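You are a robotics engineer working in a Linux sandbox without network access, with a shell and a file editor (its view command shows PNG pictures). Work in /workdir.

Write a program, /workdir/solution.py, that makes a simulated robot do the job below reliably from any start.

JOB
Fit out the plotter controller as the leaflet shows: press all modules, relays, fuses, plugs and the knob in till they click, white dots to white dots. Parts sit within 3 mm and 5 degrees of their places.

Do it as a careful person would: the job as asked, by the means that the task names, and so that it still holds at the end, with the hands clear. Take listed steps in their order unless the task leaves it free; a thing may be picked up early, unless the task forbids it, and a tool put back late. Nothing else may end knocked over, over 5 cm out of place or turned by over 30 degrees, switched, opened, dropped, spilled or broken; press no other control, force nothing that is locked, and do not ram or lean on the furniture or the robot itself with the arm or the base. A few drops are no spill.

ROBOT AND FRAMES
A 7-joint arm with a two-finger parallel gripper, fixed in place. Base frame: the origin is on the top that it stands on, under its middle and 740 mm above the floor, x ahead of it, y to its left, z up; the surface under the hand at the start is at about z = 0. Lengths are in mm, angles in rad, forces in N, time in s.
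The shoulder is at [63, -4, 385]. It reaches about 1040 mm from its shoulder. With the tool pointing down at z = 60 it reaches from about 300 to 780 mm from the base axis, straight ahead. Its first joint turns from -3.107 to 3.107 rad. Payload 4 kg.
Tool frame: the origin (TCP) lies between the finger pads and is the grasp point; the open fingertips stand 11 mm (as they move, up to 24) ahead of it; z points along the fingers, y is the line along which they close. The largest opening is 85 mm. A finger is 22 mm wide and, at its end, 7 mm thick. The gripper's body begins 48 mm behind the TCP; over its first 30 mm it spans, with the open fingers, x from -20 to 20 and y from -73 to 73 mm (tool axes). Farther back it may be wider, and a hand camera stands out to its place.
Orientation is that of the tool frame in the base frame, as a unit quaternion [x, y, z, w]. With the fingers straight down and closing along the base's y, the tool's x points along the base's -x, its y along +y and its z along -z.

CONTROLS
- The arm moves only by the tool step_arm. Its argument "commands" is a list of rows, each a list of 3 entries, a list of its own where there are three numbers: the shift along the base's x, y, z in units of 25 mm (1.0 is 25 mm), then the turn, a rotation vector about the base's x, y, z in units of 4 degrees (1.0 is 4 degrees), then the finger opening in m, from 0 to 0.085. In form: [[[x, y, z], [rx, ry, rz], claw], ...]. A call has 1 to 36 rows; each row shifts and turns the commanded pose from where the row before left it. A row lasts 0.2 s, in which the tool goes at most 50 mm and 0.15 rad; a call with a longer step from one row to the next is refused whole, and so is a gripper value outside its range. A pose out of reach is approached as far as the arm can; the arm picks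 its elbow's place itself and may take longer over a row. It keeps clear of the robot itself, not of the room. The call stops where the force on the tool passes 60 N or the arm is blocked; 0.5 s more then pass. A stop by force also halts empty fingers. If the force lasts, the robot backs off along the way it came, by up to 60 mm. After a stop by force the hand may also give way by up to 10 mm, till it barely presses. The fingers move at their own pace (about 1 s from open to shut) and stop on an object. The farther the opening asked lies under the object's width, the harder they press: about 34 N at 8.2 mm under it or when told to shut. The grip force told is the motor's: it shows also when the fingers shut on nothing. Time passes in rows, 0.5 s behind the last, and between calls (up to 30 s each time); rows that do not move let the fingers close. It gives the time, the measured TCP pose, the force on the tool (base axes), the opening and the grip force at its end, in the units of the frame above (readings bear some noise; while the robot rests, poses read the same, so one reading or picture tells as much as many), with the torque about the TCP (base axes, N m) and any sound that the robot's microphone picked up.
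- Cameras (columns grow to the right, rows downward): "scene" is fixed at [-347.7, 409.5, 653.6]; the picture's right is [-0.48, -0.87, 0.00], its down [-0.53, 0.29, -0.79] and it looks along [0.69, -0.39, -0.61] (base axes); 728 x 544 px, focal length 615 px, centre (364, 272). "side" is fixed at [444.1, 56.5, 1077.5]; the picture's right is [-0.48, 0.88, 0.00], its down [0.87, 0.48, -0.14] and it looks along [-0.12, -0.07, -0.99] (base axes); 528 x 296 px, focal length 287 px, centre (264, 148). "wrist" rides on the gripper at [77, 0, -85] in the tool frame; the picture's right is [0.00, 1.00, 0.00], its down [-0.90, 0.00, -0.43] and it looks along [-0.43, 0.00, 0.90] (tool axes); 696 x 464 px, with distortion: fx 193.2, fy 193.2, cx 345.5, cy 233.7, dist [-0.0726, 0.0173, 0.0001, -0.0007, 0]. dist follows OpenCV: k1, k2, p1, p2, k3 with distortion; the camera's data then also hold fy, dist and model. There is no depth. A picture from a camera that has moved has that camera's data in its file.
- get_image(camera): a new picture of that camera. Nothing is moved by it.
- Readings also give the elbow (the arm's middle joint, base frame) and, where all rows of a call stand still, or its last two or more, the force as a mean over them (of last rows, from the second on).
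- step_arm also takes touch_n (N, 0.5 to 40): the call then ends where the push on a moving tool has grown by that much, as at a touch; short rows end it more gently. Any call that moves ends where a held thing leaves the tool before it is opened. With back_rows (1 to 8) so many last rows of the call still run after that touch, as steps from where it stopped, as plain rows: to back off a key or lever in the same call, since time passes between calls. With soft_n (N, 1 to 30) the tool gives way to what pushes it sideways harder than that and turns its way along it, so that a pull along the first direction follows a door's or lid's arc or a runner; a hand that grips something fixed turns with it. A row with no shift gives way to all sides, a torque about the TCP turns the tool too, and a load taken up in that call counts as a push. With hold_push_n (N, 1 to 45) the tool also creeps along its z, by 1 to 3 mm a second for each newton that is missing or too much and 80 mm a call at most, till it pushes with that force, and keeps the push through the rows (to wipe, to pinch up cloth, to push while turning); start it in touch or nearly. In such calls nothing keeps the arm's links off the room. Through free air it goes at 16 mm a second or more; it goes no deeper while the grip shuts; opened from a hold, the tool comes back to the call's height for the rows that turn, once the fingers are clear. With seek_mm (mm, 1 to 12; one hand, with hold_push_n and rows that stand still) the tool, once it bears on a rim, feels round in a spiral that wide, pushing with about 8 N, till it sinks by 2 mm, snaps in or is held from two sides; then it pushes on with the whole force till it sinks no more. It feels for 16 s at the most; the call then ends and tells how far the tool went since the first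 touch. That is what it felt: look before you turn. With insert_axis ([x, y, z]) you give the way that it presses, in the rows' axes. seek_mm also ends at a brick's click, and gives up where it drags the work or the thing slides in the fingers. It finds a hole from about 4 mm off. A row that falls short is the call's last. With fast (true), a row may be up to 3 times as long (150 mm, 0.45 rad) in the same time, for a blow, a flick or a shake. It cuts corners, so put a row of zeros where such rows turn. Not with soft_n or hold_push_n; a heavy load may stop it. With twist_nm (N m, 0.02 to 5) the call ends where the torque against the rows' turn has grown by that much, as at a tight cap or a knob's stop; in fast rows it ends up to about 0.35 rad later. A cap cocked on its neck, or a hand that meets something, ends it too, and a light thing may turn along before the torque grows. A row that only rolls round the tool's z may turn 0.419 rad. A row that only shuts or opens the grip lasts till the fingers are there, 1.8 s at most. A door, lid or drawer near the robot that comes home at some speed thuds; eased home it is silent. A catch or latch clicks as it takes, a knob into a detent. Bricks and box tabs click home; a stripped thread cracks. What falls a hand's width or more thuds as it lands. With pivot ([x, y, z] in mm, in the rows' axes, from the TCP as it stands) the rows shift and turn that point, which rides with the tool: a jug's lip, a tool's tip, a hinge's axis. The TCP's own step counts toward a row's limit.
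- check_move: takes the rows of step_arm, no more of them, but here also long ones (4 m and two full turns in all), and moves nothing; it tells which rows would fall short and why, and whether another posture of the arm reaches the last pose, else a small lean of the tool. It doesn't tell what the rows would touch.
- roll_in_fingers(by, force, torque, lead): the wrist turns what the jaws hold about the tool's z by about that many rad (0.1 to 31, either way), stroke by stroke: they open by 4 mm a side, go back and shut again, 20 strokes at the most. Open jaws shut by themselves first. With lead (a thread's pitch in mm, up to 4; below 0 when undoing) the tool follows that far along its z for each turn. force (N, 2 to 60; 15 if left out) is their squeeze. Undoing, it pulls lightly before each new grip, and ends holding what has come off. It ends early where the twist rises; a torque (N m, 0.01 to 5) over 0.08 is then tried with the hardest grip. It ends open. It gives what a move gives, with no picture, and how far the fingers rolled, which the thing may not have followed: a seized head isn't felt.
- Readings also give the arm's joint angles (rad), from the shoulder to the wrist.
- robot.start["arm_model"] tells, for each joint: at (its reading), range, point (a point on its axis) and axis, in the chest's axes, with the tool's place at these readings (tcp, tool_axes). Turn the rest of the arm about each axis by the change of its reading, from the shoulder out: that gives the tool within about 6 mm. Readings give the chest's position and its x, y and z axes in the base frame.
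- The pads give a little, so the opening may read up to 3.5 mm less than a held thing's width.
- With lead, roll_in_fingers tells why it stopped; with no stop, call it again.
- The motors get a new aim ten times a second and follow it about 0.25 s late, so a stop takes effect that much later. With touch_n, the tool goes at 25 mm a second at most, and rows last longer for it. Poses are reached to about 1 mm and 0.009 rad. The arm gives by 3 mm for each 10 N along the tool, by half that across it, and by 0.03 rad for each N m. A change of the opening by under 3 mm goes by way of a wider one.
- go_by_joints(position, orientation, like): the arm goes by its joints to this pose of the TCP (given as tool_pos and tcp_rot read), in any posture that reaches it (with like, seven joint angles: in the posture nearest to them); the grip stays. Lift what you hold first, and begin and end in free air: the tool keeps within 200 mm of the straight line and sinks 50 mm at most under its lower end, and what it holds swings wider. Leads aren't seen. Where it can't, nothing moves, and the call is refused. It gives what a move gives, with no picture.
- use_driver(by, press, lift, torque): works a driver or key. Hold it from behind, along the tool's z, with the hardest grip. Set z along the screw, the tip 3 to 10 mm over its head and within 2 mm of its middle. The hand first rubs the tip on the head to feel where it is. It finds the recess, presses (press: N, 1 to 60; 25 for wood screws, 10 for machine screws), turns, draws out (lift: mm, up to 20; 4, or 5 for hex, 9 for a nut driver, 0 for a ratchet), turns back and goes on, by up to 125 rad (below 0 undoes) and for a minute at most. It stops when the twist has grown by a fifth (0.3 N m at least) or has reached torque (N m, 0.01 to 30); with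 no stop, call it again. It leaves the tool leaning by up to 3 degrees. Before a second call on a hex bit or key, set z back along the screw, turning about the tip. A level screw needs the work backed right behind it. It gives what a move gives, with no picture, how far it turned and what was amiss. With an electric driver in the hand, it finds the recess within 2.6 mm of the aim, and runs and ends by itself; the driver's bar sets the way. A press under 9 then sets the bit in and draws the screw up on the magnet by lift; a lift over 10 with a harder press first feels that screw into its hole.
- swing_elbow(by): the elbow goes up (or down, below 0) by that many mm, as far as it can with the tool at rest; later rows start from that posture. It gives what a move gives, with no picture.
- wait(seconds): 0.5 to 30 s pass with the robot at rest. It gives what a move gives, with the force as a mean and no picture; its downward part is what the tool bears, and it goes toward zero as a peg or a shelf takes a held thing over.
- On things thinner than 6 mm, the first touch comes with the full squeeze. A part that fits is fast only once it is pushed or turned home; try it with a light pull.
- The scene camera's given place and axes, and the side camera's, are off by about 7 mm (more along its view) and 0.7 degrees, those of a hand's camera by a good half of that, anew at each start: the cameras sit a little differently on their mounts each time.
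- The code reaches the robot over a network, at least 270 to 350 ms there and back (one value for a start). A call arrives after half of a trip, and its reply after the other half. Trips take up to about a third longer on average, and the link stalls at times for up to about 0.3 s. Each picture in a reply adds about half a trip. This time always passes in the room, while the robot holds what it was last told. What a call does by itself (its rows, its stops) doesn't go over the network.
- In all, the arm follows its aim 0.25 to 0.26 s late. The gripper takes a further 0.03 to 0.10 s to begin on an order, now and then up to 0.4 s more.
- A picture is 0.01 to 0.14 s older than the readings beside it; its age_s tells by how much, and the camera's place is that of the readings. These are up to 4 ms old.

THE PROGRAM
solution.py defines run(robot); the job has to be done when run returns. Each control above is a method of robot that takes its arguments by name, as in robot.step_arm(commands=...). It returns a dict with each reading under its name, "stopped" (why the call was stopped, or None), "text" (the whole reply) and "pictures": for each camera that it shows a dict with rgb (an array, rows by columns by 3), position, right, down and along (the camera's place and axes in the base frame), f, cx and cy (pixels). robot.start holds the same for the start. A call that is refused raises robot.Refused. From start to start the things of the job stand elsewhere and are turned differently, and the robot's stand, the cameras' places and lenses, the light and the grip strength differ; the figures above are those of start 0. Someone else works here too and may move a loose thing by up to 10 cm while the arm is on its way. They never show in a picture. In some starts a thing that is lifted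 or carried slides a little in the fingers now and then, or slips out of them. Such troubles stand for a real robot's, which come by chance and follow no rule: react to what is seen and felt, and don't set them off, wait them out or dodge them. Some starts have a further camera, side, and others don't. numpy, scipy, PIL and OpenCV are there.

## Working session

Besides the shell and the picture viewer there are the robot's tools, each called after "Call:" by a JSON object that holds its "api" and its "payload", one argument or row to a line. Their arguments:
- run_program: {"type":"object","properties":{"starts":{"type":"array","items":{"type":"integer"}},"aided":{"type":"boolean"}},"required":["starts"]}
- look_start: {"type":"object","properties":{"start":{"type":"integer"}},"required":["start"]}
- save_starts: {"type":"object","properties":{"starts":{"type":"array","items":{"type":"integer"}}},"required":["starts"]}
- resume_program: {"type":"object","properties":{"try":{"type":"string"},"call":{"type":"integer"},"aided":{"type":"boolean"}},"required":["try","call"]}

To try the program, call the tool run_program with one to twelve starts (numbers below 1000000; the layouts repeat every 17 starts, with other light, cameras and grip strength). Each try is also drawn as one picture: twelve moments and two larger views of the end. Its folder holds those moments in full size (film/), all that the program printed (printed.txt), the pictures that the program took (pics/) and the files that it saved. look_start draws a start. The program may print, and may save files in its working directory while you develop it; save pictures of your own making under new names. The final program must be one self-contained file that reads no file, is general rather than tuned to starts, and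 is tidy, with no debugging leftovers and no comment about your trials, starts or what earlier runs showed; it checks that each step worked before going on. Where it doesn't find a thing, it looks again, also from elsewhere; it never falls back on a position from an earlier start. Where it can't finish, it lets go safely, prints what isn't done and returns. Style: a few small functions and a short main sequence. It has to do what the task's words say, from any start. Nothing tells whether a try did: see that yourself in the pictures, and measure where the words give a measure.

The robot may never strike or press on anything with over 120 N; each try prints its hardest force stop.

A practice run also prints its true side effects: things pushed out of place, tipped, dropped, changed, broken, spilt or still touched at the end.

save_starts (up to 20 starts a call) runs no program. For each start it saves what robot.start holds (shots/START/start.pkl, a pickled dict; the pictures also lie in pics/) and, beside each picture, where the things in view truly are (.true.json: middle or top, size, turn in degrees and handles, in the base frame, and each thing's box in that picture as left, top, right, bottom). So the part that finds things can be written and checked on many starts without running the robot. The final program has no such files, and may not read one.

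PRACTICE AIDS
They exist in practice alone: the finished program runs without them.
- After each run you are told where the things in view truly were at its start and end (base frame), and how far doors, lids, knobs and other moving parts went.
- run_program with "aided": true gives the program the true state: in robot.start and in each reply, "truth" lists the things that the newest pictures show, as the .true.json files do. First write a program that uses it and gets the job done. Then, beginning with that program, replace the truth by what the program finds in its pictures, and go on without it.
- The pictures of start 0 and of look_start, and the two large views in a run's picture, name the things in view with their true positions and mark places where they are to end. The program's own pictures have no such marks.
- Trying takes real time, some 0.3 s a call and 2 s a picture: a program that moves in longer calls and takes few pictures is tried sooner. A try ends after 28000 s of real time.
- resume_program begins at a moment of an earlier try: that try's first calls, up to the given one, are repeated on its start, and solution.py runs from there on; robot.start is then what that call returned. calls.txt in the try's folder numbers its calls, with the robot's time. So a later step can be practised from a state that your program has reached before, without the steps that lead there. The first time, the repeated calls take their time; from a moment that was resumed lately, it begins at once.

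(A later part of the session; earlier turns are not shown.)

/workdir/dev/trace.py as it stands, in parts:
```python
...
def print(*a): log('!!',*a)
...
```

View /workdir/tmp/slides2032.png

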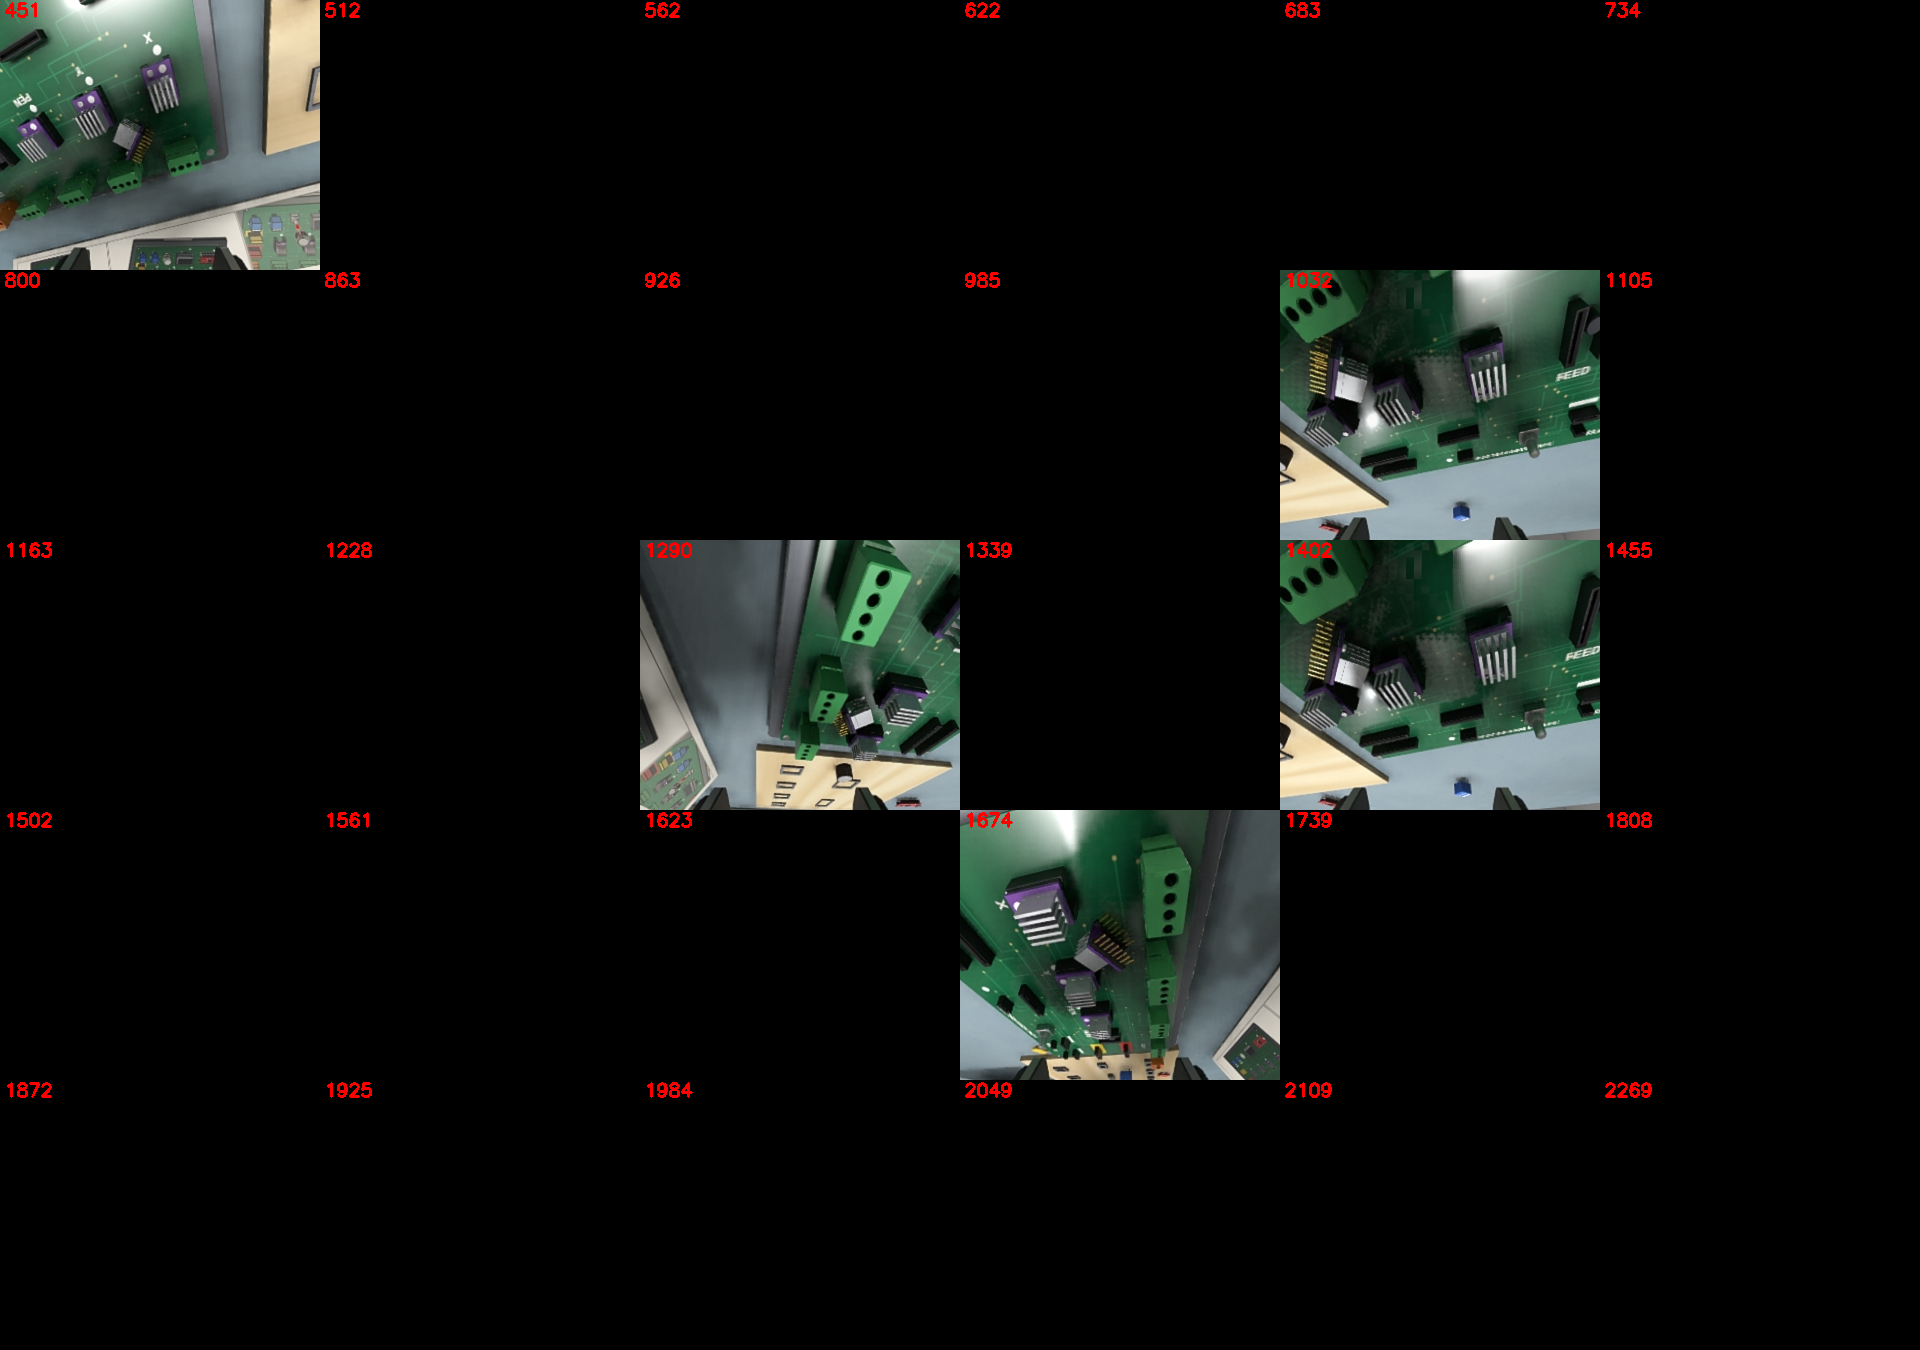

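```bash
cd /workdir/runs/026_start2032 && python3 - <<'E'
import cv2,numpy as np,glob,re
fs=sorted([f for f in glob.glob('pics/*.png') if not f.startswith('pics/000')],key=lambda f:int(re.findall(r'\d+',f)[0]))
print(len(fs), fs[:4], fs[106], fs[125], fs[279])
idx=[107,126,141,159,177,192,211,230,249,267,280,302,320,339,357,372,390,405,420,439,457,472,490,509,527,542,560,579,598,635]
ims=[]
for n in idx:
    c=cv2.imread(fs[n-1])[20:290,190:510].copy()
    cv2.putText(c,fs[n-1][5:-10],(4,16),0,0.6,(0,0,255),2)
    ims.append(c)
cv2.imwrite('/workdir/tmp/slides2032b.png',np.vstack([np.hstack(ims[i:i+6]) for i in range(0,30,6)]))
E
```

```text
664 ['pics/001_wrist.png', 'pics/003_scene.png', 'pics/004_wrist.png', 'pics/007_wrist.png'] pics/499_wrist.png pics/563_wrist.png pics/1097_wrist.png
```

View /workdir/tmp/slides2032b.png

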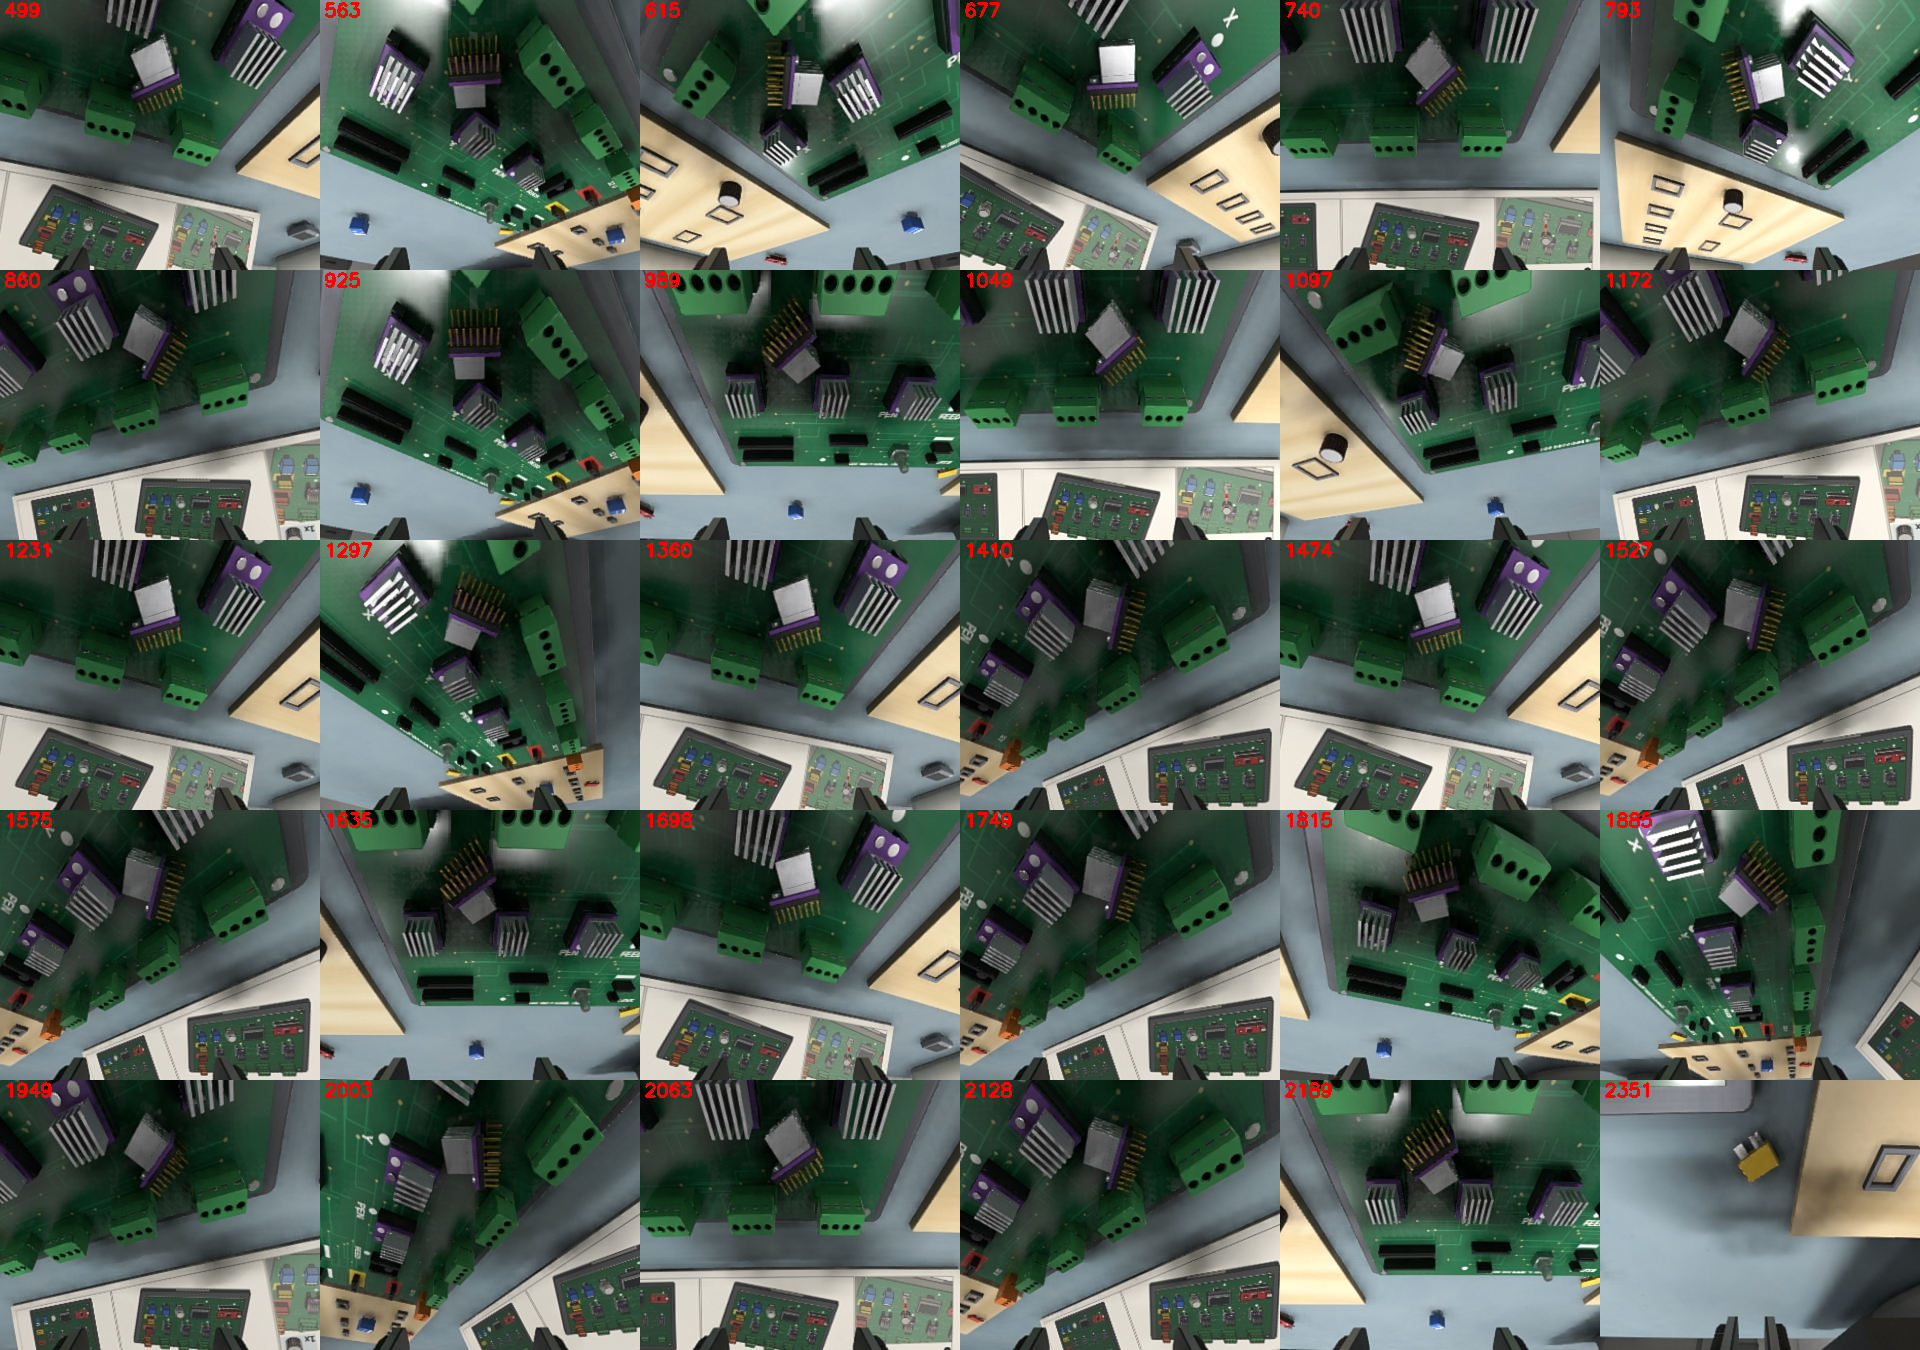

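```bash
cd /workdir && ls; ls src; cat dcase.py; cat insp.py; cat mk.sh mt.sh; cat build.py
```

```text
ba.py
body.py
build.py
chk.sh
dcase.py
dev
devlib.py
dump.py
e.py
ed.py
ev1.py
ev2.py
ev3.py
ev4.py
fitdim.py
geo.py
insp.py
kin.py
lib.py
mc.py
mc2.py
mc3.py
mk.sh
mkinsp.py
mkknown.py
mkworld.py
mkworld2.py
mock.py
mock2.py
mont.py
mt.sh
p.py
pics
prof.py
runs
shots
solution.py
src
st.py
start0
t1.py
t10.py
t11.py
t12.py
t13.py
t14.py
t15.py
t2.py
t3.py
t4.py
t5.py
t6.py
t7.py
t8.py
t9.py
tmp
viz.py
a_base.py
b_things.py
c_arm.py
d_see.py
e_fit.py
f_parts.py
g_bench.py
h_grasp.py
i_job.py
from mc import *
def dcase(seed):
    rng=np.random.default_rng(seed);np.random.seed(seed);b=first_bench(seed%17);p=b.loose[rng.integers(len(b.loose))];stage(b,p);ob=b.obstacles(p,0)
    rest=p.kind.rests[rng.integers(len(p.kind.rests))]
    for _ in range(200):
        q=(p.middle+rng.uniform()*(b.board[:3,3]-p.middle)+rng.normal(size=3)*30)*(1,1,0);z=rng.choice([0,TRAY_TOP,PCB])
        P=resting(p.kind.model,turn(Z,rng.uniform(0,360))@turn(X,rest[0])@turn(Y,rest[1]),q+z*Z)
        if ob.above(z+.5).gaps(p.kind.model.boxes(),P[None],3)[0]>0 and ob.distances(q+(z-1)*Z).min()<0: break
    p.pose=P;return b,p
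if __name__=='__main__':
    im=np.full((700,1000,3),255,np.uint8);k=4
    for seed,col in [(s,(0,0,255)) for s in (101,102,118,199,203,253,254,305,311)]+[(s,(0,160,0)) for s in (68,83,205,217,223,258,285,314)]:
        b,p=dcase(seed);I=inverse(b.board)
        pr=lambda q:(lambda w:np.c_[w[:,0]*k+500,350-w[:,1]*k])(apply(I,q))
        if seed==101:
            wire(im,pr,BOARD.boxes(b.board),(90,90,90))
            for f in b.fitted: wire(im,pr,f.kind.model.boxes(f.pose),(200,90,0))
        wire(im,pr,p.kind.model.boxes(p.pose),col);cv2.putText(im,str(seed),tuple(pr([p.middle])[0].astype(int)-(14,-4)),0,.45,col)
    cv2.imwrite('tmp/dc.png',im)
from viz import *
import functools as ft
@ft.lru_cache(4)
def shots(run,s):
    d=f'/workdir/runs/{run:03d}_start{s}'
    n=[int(f[-7:-4]) for f in sorted(glob.glob(d+'/shot*.pkl')) if 'wrist' in pickle.load(open(f,'rb'))['pictures']]
    return dict(zip(n,load_run(run,s)))
def views_of(run,s,nums,b=None):
    S=shots(run,s);b=b or bench_of(run,s,S[nums[0]]['call']);out=[]
    for n in nums:
        v=view_of(S[n],b.arm.mount);v.rgb=v.rgb*b.arm.gains;v.things+=list(zip(TRAYS,b.trays))+[(BOARD,b.board)];v.mask(STAND,np.eye(4));out.append(v)
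    return out,b
def show(model,pose,views,scale=2.5):
    ims=[]
    for v in views:
        pa=Patch(v,apply(pose,[model.middle])[0],model.radius+6,0.5);seen,drawn,_=pa.draw(model,pose,.7)
        ims.append(np.concatenate([bgr(pa.rgb*1.3),bgr(drawn*1.3),bgr(128+3*(seen-drawn))],0))
    return ims
python3 build.py dev/hooks.py dev/trace.py
# usage: sh mt.sh START...   (mock test, two at a time)
export OMP_NUM_THREADS=1 OPENBLAS_NUM_THREADS=1; sh mk.sh
echo "$@" | xargs -n1 -P2 sh -c 'timeout 560 python3 mock.py $0 2>&1 | tail -7; echo "start $0 fitted $(grep -c "^++" tmp/mock$0/log.txt)"; grep "^!!" tmp/mock$0/log.txt | uniq -c | head -12'
import glob,sys
def source(extra=()):
    return ''.join(open(f).read() for f in sorted(glob.glob('/workdir/src/*.py'))+list(extra))
if __name__=='__main__':
    open('/workdir/lib.py','w').write(source())
    open('/workdir/solution.py','w').write(source(sys.argv[1:]).rstrip()+'\n')
```

```bash
cd /workdir && python3 - <<'E'
import cv2,numpy as np,glob,re
def pics(d): return sorted([f for f in glob.glob(d+'/pics/*wrist.png') if '/000' not in f],key=lambda f:int(re.findall(r'/(\d+)_wrist',f)[0]))
rows=[]
for d in ('runs/026_start51012','runs/026_start51015'):
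    fs=pics(d)
    rows.append(np.hstack([cv2.resize(cv2.imread(f)[0:400,100:600],None,fx=1.25,fy=1.25) for f in (fs[-5],fs[-3],fs[-1])]))
cv2.imwrite('tmp/fuses_hidden.png',np.vstack(rows))
fs=pics('runs/026_start51004')[:20]
ims=[]
for f in fs:
    c=cv2.resize(cv2.imread(f),None,fx=.55,fy=.55,interpolation=cv2.INTER_AREA); cv2.putText(c,f.split('/')[-1][:3],(4,16),0,0.6,(0,0,255),2); ims.append(c)
cv2.imwrite('tmp/b51004.png',np.vstack([np.hstack(ims[i:i+5]) for i in range(0,20,5)]))
E
```

```text
(no output)
```

View /workdir/tmp/fuses_hidden.png

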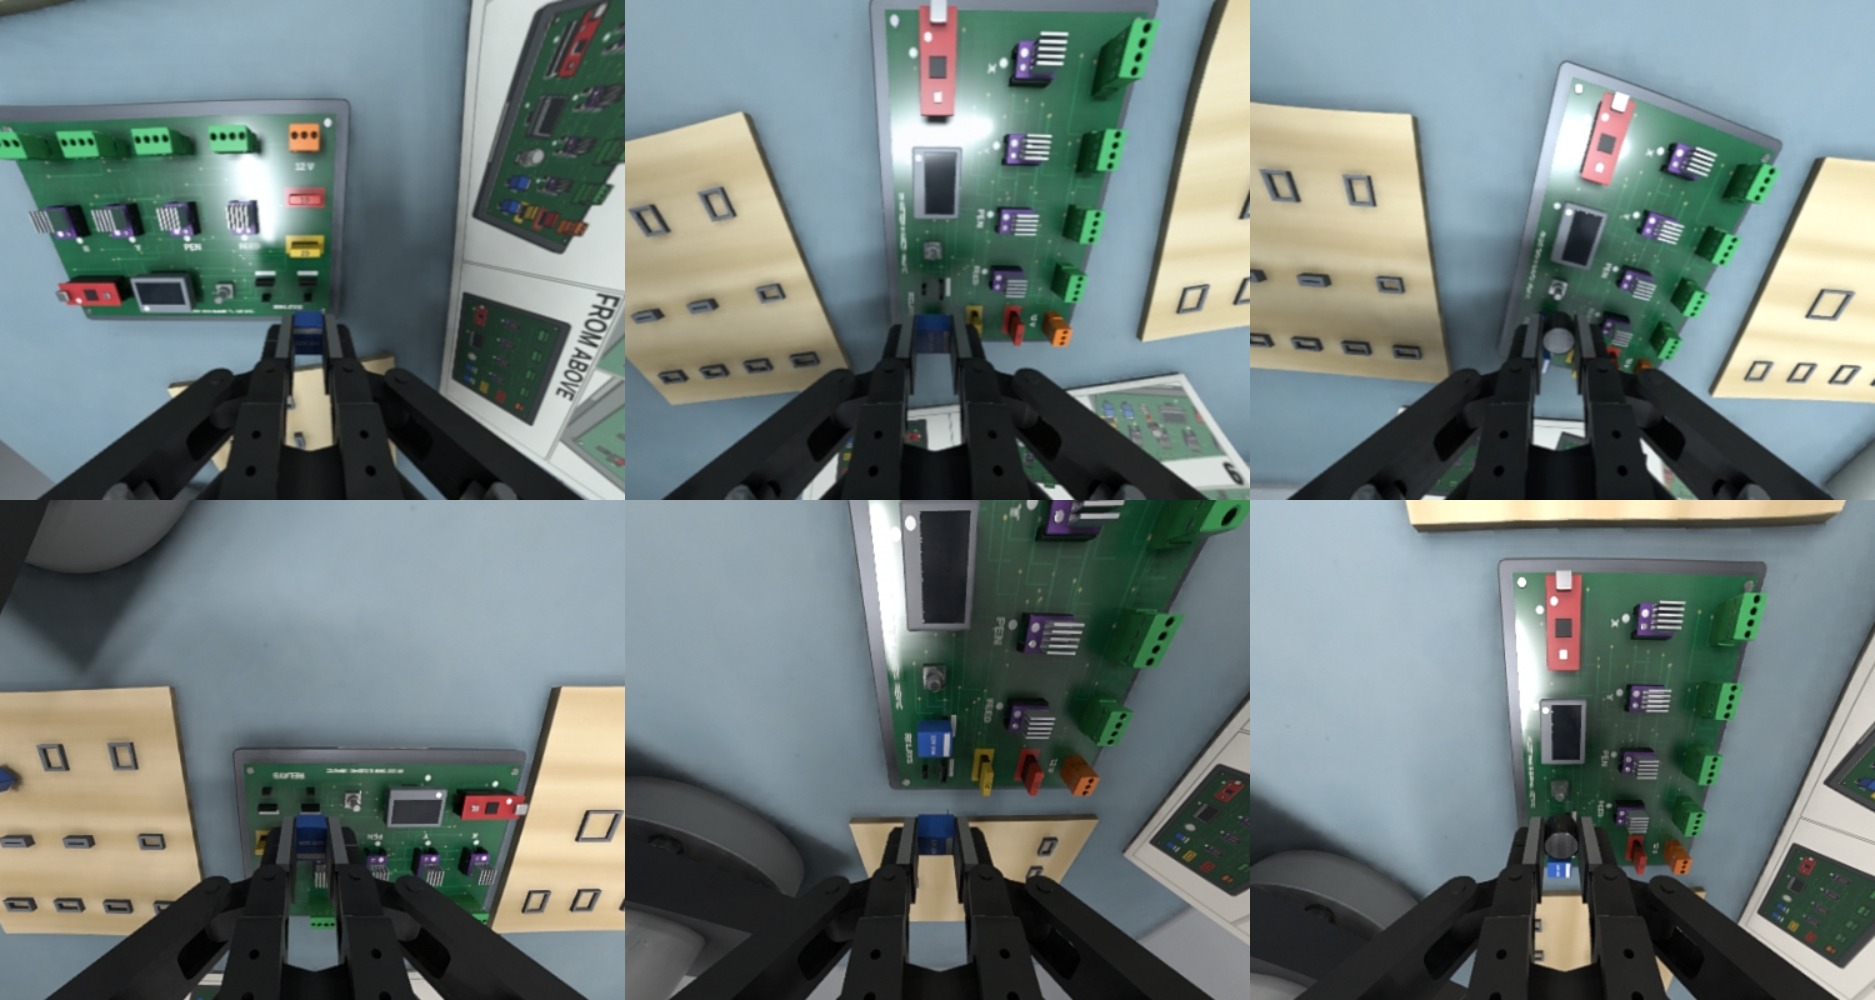

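View /workdir/tmp/b51004.png

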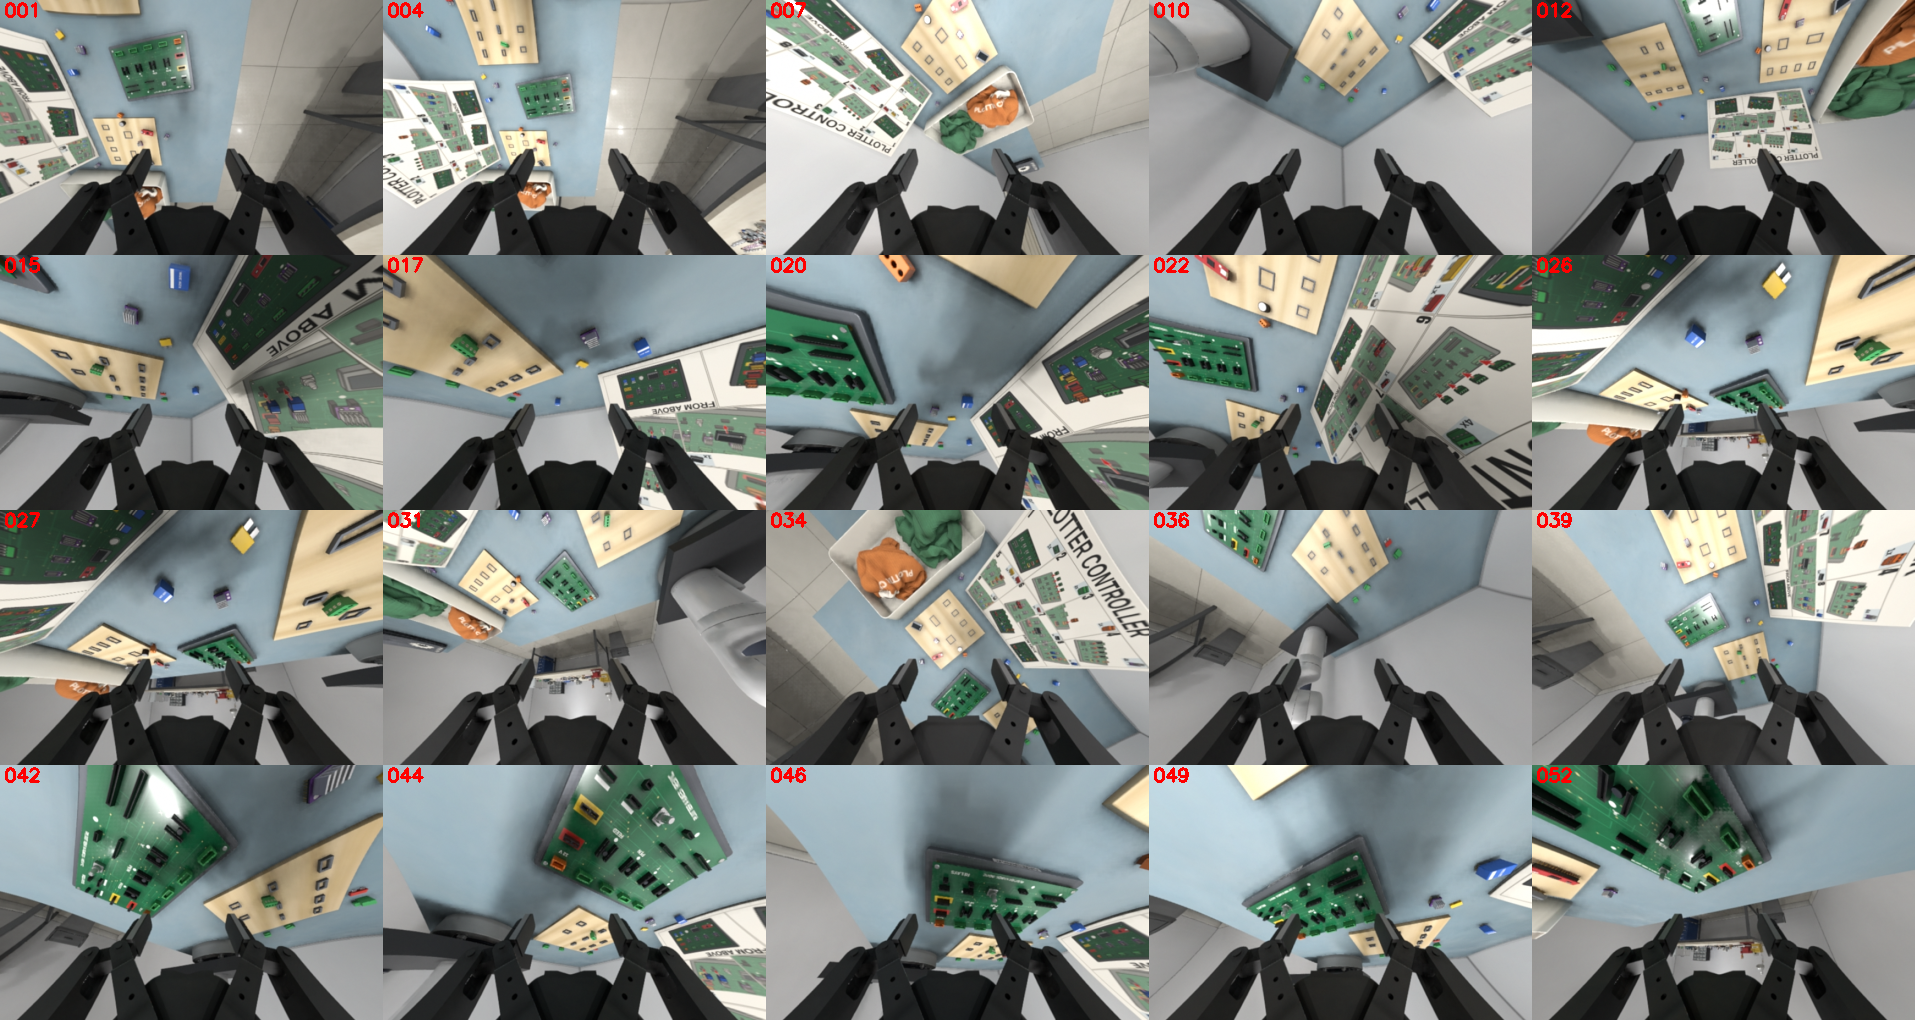

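```bash
cd /workdir && cat mc.py; echo ------; cat mc2.py; echo ------; cat mc3.py; echo -----; cat devlib.py; echo ----; cat ed.py; cat runs/026_start2032/pics/499_wrist.json
```

```text
"""Monte Carlo: a part moved by someone; can the planner get at it?"""
from viz import *
SRC={0:(19,34),1:(16,1),2:(19,19),3:(19,20),4:(19,38),5:(19,22),6:(19,23),7:(16,7),8:(19,8),9:(14,9),10:(19,27),11:(19,28),12:(19,12),13:(16,13),14:(19,14),15:(16,15),16:(19,16)}
def first_bench(l):
    run,s=SRC[l];fs=sorted(glob.glob(f'runs/{run:03d}_start{s}/state*.pkl'));return bench_of(run,s,int(fs[1][-8:-4]))
def stage(b,p):
    k=LEAFLET_ORDER.index(p.kind)
    for kind in LEAFLET_ORDER[:k]:
        b.loose=[q for q in b.loose if q.kind is not kind]
        while b.seats(kind): b.fitted.append(Part(kind,b.seats(kind)[0]))
def solve(b,p,rng,n=7):
    out=[];sb=0
    for i in range(n):
        ob=b.obstacles(p)
        if choose_grasp(b.arm,p,b.seats(p.kind),ob,True): return True,out+['fit']
        for goals in lay_bys(b,p.kind,ob):
            if choose_grasp(b.arm,p,goals,ob): return True,out+['move']
        try: nd=choose_nudge(b.arm,p,b.obstacles(p,.3**sb))
        except NoWay:
            sb+=1;out.append('NOWAY')
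            if sb>2: return False,out
            continue
        out.append(tuple(nd.stroke[:2].round().astype(int).tolist()));p.pose=nd.outcome.pose
    return False,out
def case(seed):
    rng=np.random.default_rng(seed);np.random.seed(seed);l=seed%17;b=first_bench(l)
    p=b.loose[rng.integers(len(b.loose))];ob=b.obstacles(p,0)
    for _ in range(100):
        a=rng.uniform(0,6.283);q=p.middle*(1,1,0)+rng.uniform(40,100)*np.array([np.cos(a),np.sin(a),0])
        f=apply(inverse(b.frame),[q])[0]
        if f[1]<-530: continue
        for z in (0,TRAY_TOP):
            P=resting(p.kind.model,make_pose(p.pose[:3,:3],0*X),q+z*Z)
            if ob.above(z+.5).gaps(p.kind.model.hull(),P[None],3)[0]>2 and ob.distances(q+(z-1)*Z).min()<0:
                p.pose=P;stage(b,p);return b,p,rng
    return None,None,None
if __name__=='__main__':
  for seed in eval(sys.argv[1]):
    b,p,rng=case(seed)
    if b is None: continue
    m=p.middle;t=time.time();ok,o=solve(b,p,rng)
    print('ok ' if ok else 'BAD',seed,seed%17,p.kind.name,m.round(),apply(inverse(b.frame),[m])[0,:2].round(),o,round(time.time()-t),flush=True)
------
"""dropped part in any rest at a random place: does the chain end in a fit?"""
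from mc import *
def chain(b,p):
    out=[];mg=itertools.cycle((1,.3,.1))
    for i in range(8):
        ob=b.obstacles(p)
        if choose_grasp(b.arm,p,b.seats(p.kind),ob,True): return True,out
        for j,goals in enumerate(lay_bys(b,p.kind,ob)):
            goals=[pose for pose in goals if np.linalg.norm(step_between(p.pose, pose)) > 40]
            if g:=choose_grasp(b.arm,p,goals,ob):
                c,_=access(b.arm,np.array(goals)@g.hold,hand_model(g.width,SWEEP).boxes(),ob);p.pose=goals[c.argmin()]
                out.append(f'{j}:w{g.width:.0f}{p.pose[2,:3].round().astype(int)}');break
        else:
            try: nd=choose_nudge(b.arm,p,b.obstacles(p,next(mg)));out.append('nudge');p.pose=nd.outcome.pose
            except NoWay:
                out.append('NOWAY')
                if out[-3:]==['NOWAY']*3: break
    return False,out
for seed in eval(sys.argv[1]):
    rng=np.random.default_rng(seed);np.random.seed(seed);b=first_bench(seed%17);p=b.loose[rng.integers(len(b.loose))];stage(b,p);ob=b.obstacles(p,0)
    rest=p.kind.rests[rng.integers(len(p.kind.rests))]
    for _ in range(200):
        q=(p.middle+rng.uniform()*(b.board[:3,3]-p.middle)+rng.normal(size=3)*30)*(1,1,0);z=rng.choice([0,TRAY_TOP,PCB])
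        P=resting(p.kind.model,turn(Z,rng.uniform(0,360))@turn(X,rest[0])@turn(Y,rest[1]),q+z*Z)
        if ob.above(z+.5).gaps(p.kind.model.boxes(),P[None],3)[0]>0 and ob.distances(q+(z-1)*Z).min()<0: break
    p.pose=P;m=p.middle;t=time.time();ok,o=chain(b,p)
    print('ok ' if ok else 'BAD',seed,p.kind.name,rest,m.round(),*o,round(time.time()-t),flush=True)
------
"""chains with routing"""
from mc import *
def hover(b,tools,hand,ob):
    arm=b.arm;K=arm.kinematics
    c,q=access(arm,tools,hand.boxes(),ob)
    for best in np.argsort(c)[:min(4,np.isfinite(c).sum())]:
        goal=K.pulled(q[best],backed_off(tools[best]))
        try: K.route(arm.joints,goal,arm.hand(),b.obstacles()+b.unseen)
        except NoWay: print('   noroute',arm.joints,goal);continue
        arm.joints=goal;arm.pose=K.forward(goal[None])[0][0];return best
    raise NoWay
def carry(b,p,g,goals,ob):
    arm=b.arm;arm.held=None;arm.opening=g.width+7.5;H=hand_model(g.width,SWEEP)
    hover(b,p.pose@turn(Z,p.kind.spins)@g.hold,H,ob)
    arm.held=Part(p.kind,inverse(g.hold));arm.opening=g.width-1;b.loose.remove(p)
    try: p.pose=goals[hover(b,np.array(goals)@g.hold,H,ob)]
    finally: b.loose.append(p);arm.held=None
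def chain(b,p):
    out=[];mg=itertools.cycle((1,.3,.1))
    for i in range(8):
        ob=b.obstacles(p)
        try:
            if g:=choose_grasp(b.arm,p,b.seats(p.kind),ob,True): carry(b,p,g,b.seats(p.kind),ob);return True,out
            for j,goals in enumerate(lay_bys(b,p.kind,ob)):
                goals=[pose for pose in goals if np.linalg.norm(step_between(p.pose, pose)) > 40]
                if g:=choose_grasp(b.arm,p,goals,ob):
                    carry(b,p,g,goals,ob)
                    out.append(f'{j}:w{g.width:.0f}{p.pose[2,:3].round().astype(int)}');break
            else:
                o=b.obstacles(p,next(mg));nd=choose_nudge(b.arm,p,o);b.arm.opening=0;hover(b,nd.starts,hand_model(0),o);out.append('nudge');p.pose=nd.outcome.pose
        except NoWay:
            out.append('NOWAY')
            if out[-3:]==['NOWAY']*3: break
    return False,out
def home(b):
    K=b.arm.kinematics;T=shift(b.board[:3,3]+110*Z)@POINTING_DOWN
    c,q=K.postures(T[None,None],b.obstacles(),b.arm.joints);b.arm.joints=K.pulled(q[0],T);b.arm.pose=T
if sys.argv[1]=='layouts':
  for l in eval(sys.argv[2]):
    for i in range(len(first_bench(l).loose)):
        b=first_bench(l);p=b.loose[i];stage(b,p);home(b);m=p.middle;up=p.pose[2,:3];ok,o=chain(b,p)
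        if len(o)>1 or not ok or 'NOWAY' in o: print('ok ' if ok else 'BAD',l,p.kind.name,m.round(),up.round(1),*o,flush=True)
elif sys.argv[1]=='moved':
  for seed in eval(sys.argv[2]):
    b,p,rng=case(seed)
    if b is None: continue
    home(b);m=p.middle;t=time.time();ok,o=chain(b,p)
    print('ok ' if ok else 'BAD',seed,p.kind.name,m.round(),*o,round(time.time()-t),flush=True)
else:
  for seed in eval(sys.argv[2]):
    rng=np.random.default_rng(seed);np.random.seed(seed);b=first_bench(seed%17);p=b.loose[rng.integers(len(b.loose))];stage(b,p);ob=b.obstacles(p,0)
    rest=p.kind.rests[rng.integers(len(p.kind.rests))]
    for _ in range(200):
        q=(p.middle+rng.uniform()*(b.board[:3,3]-p.middle)+rng.normal(size=3)*30)*(1,1,0);z=rng.choice([0,TRAY_TOP,PCB])
        P=resting(p.kind.model,turn(Z,rng.uniform(0,360))@turn(X,rest[0])@turn(Y,rest[1]),q+z*Z)
        if ob.above(z+.5).gaps(p.kind.model.boxes(),P[None],3)[0]>0 and ob.distances(q+(z-1)*Z).min()<0: break
    p.pose=P;home(b);m=p.middle;t=time.time();ok,o=chain(b,p)
    print('ok ' if ok else 'BAD',seed,p.kind.name,rest,m.round(),*o,round(time.time()-t),flush=True)
-----
import numpy as np, pickle, os
from scipy.spatial.transform import Rotation as Rot
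DOWN=np.diag([-1.,1,-1])
def Rz(a): return Rot.from_rotvec([0,0,a]).as_matrix()
def Ry(a): return Rot.from_rotvec([0,a,0]).as_matrix()
def Rx(a): return Rot.from_rotvec([a,0,0]).as_matrix()
rad=np.radians
class Arm:
    def __init__(s,robot):
        s.r=robot;s.last=robot.start
        s.p=np.array(s.last['tool_pos'],float);s.R=Rot.from_quat(s.last['tcp_rot']).as_matrix();s.g=min(85,s.last['grip_width']);s.n=0
    def rows(s,p,R,g,v=40,w=0.14):
        d=p-s.p;rv=Rot.from_matrix(R@s.R.T).as_rotvec()
        n=int(max(1,np.ceil(np.linalg.norm(d)/v),np.ceil(np.linalg.norm(rv)/w)))
        return [[list(map(float,d/n/25)),list(map(float,np.degrees(rv)/n/4)),g/1000]]*n
    def go(s,p=None,R=None,g=None,v=40,w=0.14,show=False,**kw):
        p=s.p if p is None else np.array(p,float);R=s.R if R is None else R;g=s.g if g is None else g
        rows=s.rows(p,R,g,v,w)
        for i in range(0,len(rows),36):
            s.last=s.r.step_arm(commands=rows[i:i+36],**kw)
            if s.last['stopped']: break
        s.g=g
        s.p=np.array(s.last['tool_pos'],float);s.R=Rot.from_quat(s.last['tcp_rot']).as_matrix()
        if show: print(s.last['text'],list(s.last),list(s.last.get('pictures',{})))
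        else: print('go',p.round(1),'err',(s.p-p).round(2),np.degrees(Rot.from_matrix(s.R@R.T).as_rotvec()).round(2),'F',s.last['ft_force'],'T',s.last['torque'],'g',s.last['grip_width'],s.last['finger_force'],s.last['stopped'],s.last.get('sound',''),'t',s.last['time'],s.last['joint angles'])
        return s.last
    def shot(s,tag='',cam='wrist'):
        r=s.r.get_image(camera=cam)
        pickle.dump(r,open(f'shot{s.n:03d}{tag}.pkl','wb'));s.n+=1
        return r
SH=np.array([60,0,384.8]);L1,L2,L3=420.8,314.4,309.5
LIM=np.array([3.05,2.2,3.05,2.53,3.05,2.04,3.05])
def wrap(a): return (a+np.pi)%(2*np.pi)-np.pi
def ik(p,R,sw=0,flip=False):
    w=p-L3*R[:,2]-SH;d=np.linalg.norm(w)
    c=(d*d-L1*L1-L2*L2)/(2*L1*L2)
    if abs(c)>0.985: return None
    q4=np.arccos(c);az=np.arctan2(w[1],w[0]);q2=np.arccos(w[2]/d)-np.arctan2(L2*np.sin(q4),L1+L2*c)
    U=Rot.from_rotvec(w/d*sw).as_matrix()@Rz(az)@Ry(q2)
    def zyz(M,near):
        a,b,c=np.arctan2(M[1,2],M[0,2]),np.arccos(np.clip(M[2,2],-1,1)),np.arctan2(M[2,1],-M[2,0])
        if abs(wrap(a-near))>np.pi/2: a,b,c=wrap(a+np.pi),-b,wrap(c+np.pi)
        return a,b,c
    a,b,c=zyz(U,az);e,f,g=zyz((U@Ry(q4)).T@R@Rz(np.pi),np.pi if flip else 0)
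    return np.array([a,b,-c,q4,-e,f,-g])
def best_ik(p,R):
    for sw in (0,.2,-.2,.4,-.4,.6,-.6,.9,-.9):
        for flip in (0,1):
            q=ik(np.array(p,float),R,sw,flip)
            if q is not None and (abs(q)<LIM-0.08).all(): return q
def jump(s,p,R):
    p=np.array(p,float);q=best_ik(p,R)
    if q is None: print('no ik',p);return False
    try: s.last=s.r.go_by_joints(position=list(map(float,p)),orientation=list(map(float,Rot.from_matrix(R).as_quat())),like=list(map(float,q)))
    except s.r.Refused as e: print('refused',p,q,e);return False
    s.p=np.array(s.last['tool_pos'],float);s.R=Rot.from_quat(s.last['tcp_rot']).as_matrix()
    print('jump',p.round(1),'err',(s.p-p).round(2),np.degrees(Rot.from_matrix(s.R@R.T).as_rotvec()).round(2),s.last['stopped'],'t',s.last['time'],q.round(2),(s.last['joint angles']-q).round(2))
    return True
Arm.jump=jump
def shot(s,tag='',cam='wrist'):
    r=s.r.get_image(camera=cam);r['state']={k:v for k,v in s.last.items() if k not in('pictures','truth')}
    pickle.dump(r,open(f'shot{s.n:03d}{tag}.pkl','wb'));s.n+=1
    return r
Arm.shot=shot
CAM=np.array([77,0,-85.])
----
def sub(p,*pairs):
    s=open(p).read()
    for a,b in pairs:
        assert a in s,(p,a)
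        s=s.replace(a,b)
    open(p,'w').write(s)
def between(p,a,b,new):
    s=open(p).read();i=s.index(a);j=s.index(b,i) if b else len(s)
    open(p,'w').write(s[:i]+new+s[j:])
{"position": [293.7, 440.2, 112.1], "right": [-0.3394, 0.9406, -0.0033], "down": [0.4587, 0.1686, 0.8725], "along": [0.8213, 0.2946, -0.4886], "f": 193.2, "cx": 345.5, "cy": 233.7, "fy": 193.2, "dist": [-0.0726, 0.0173, 0.0001, -0.0007, 0], "model": "radial", "age_s": 0.031}
```

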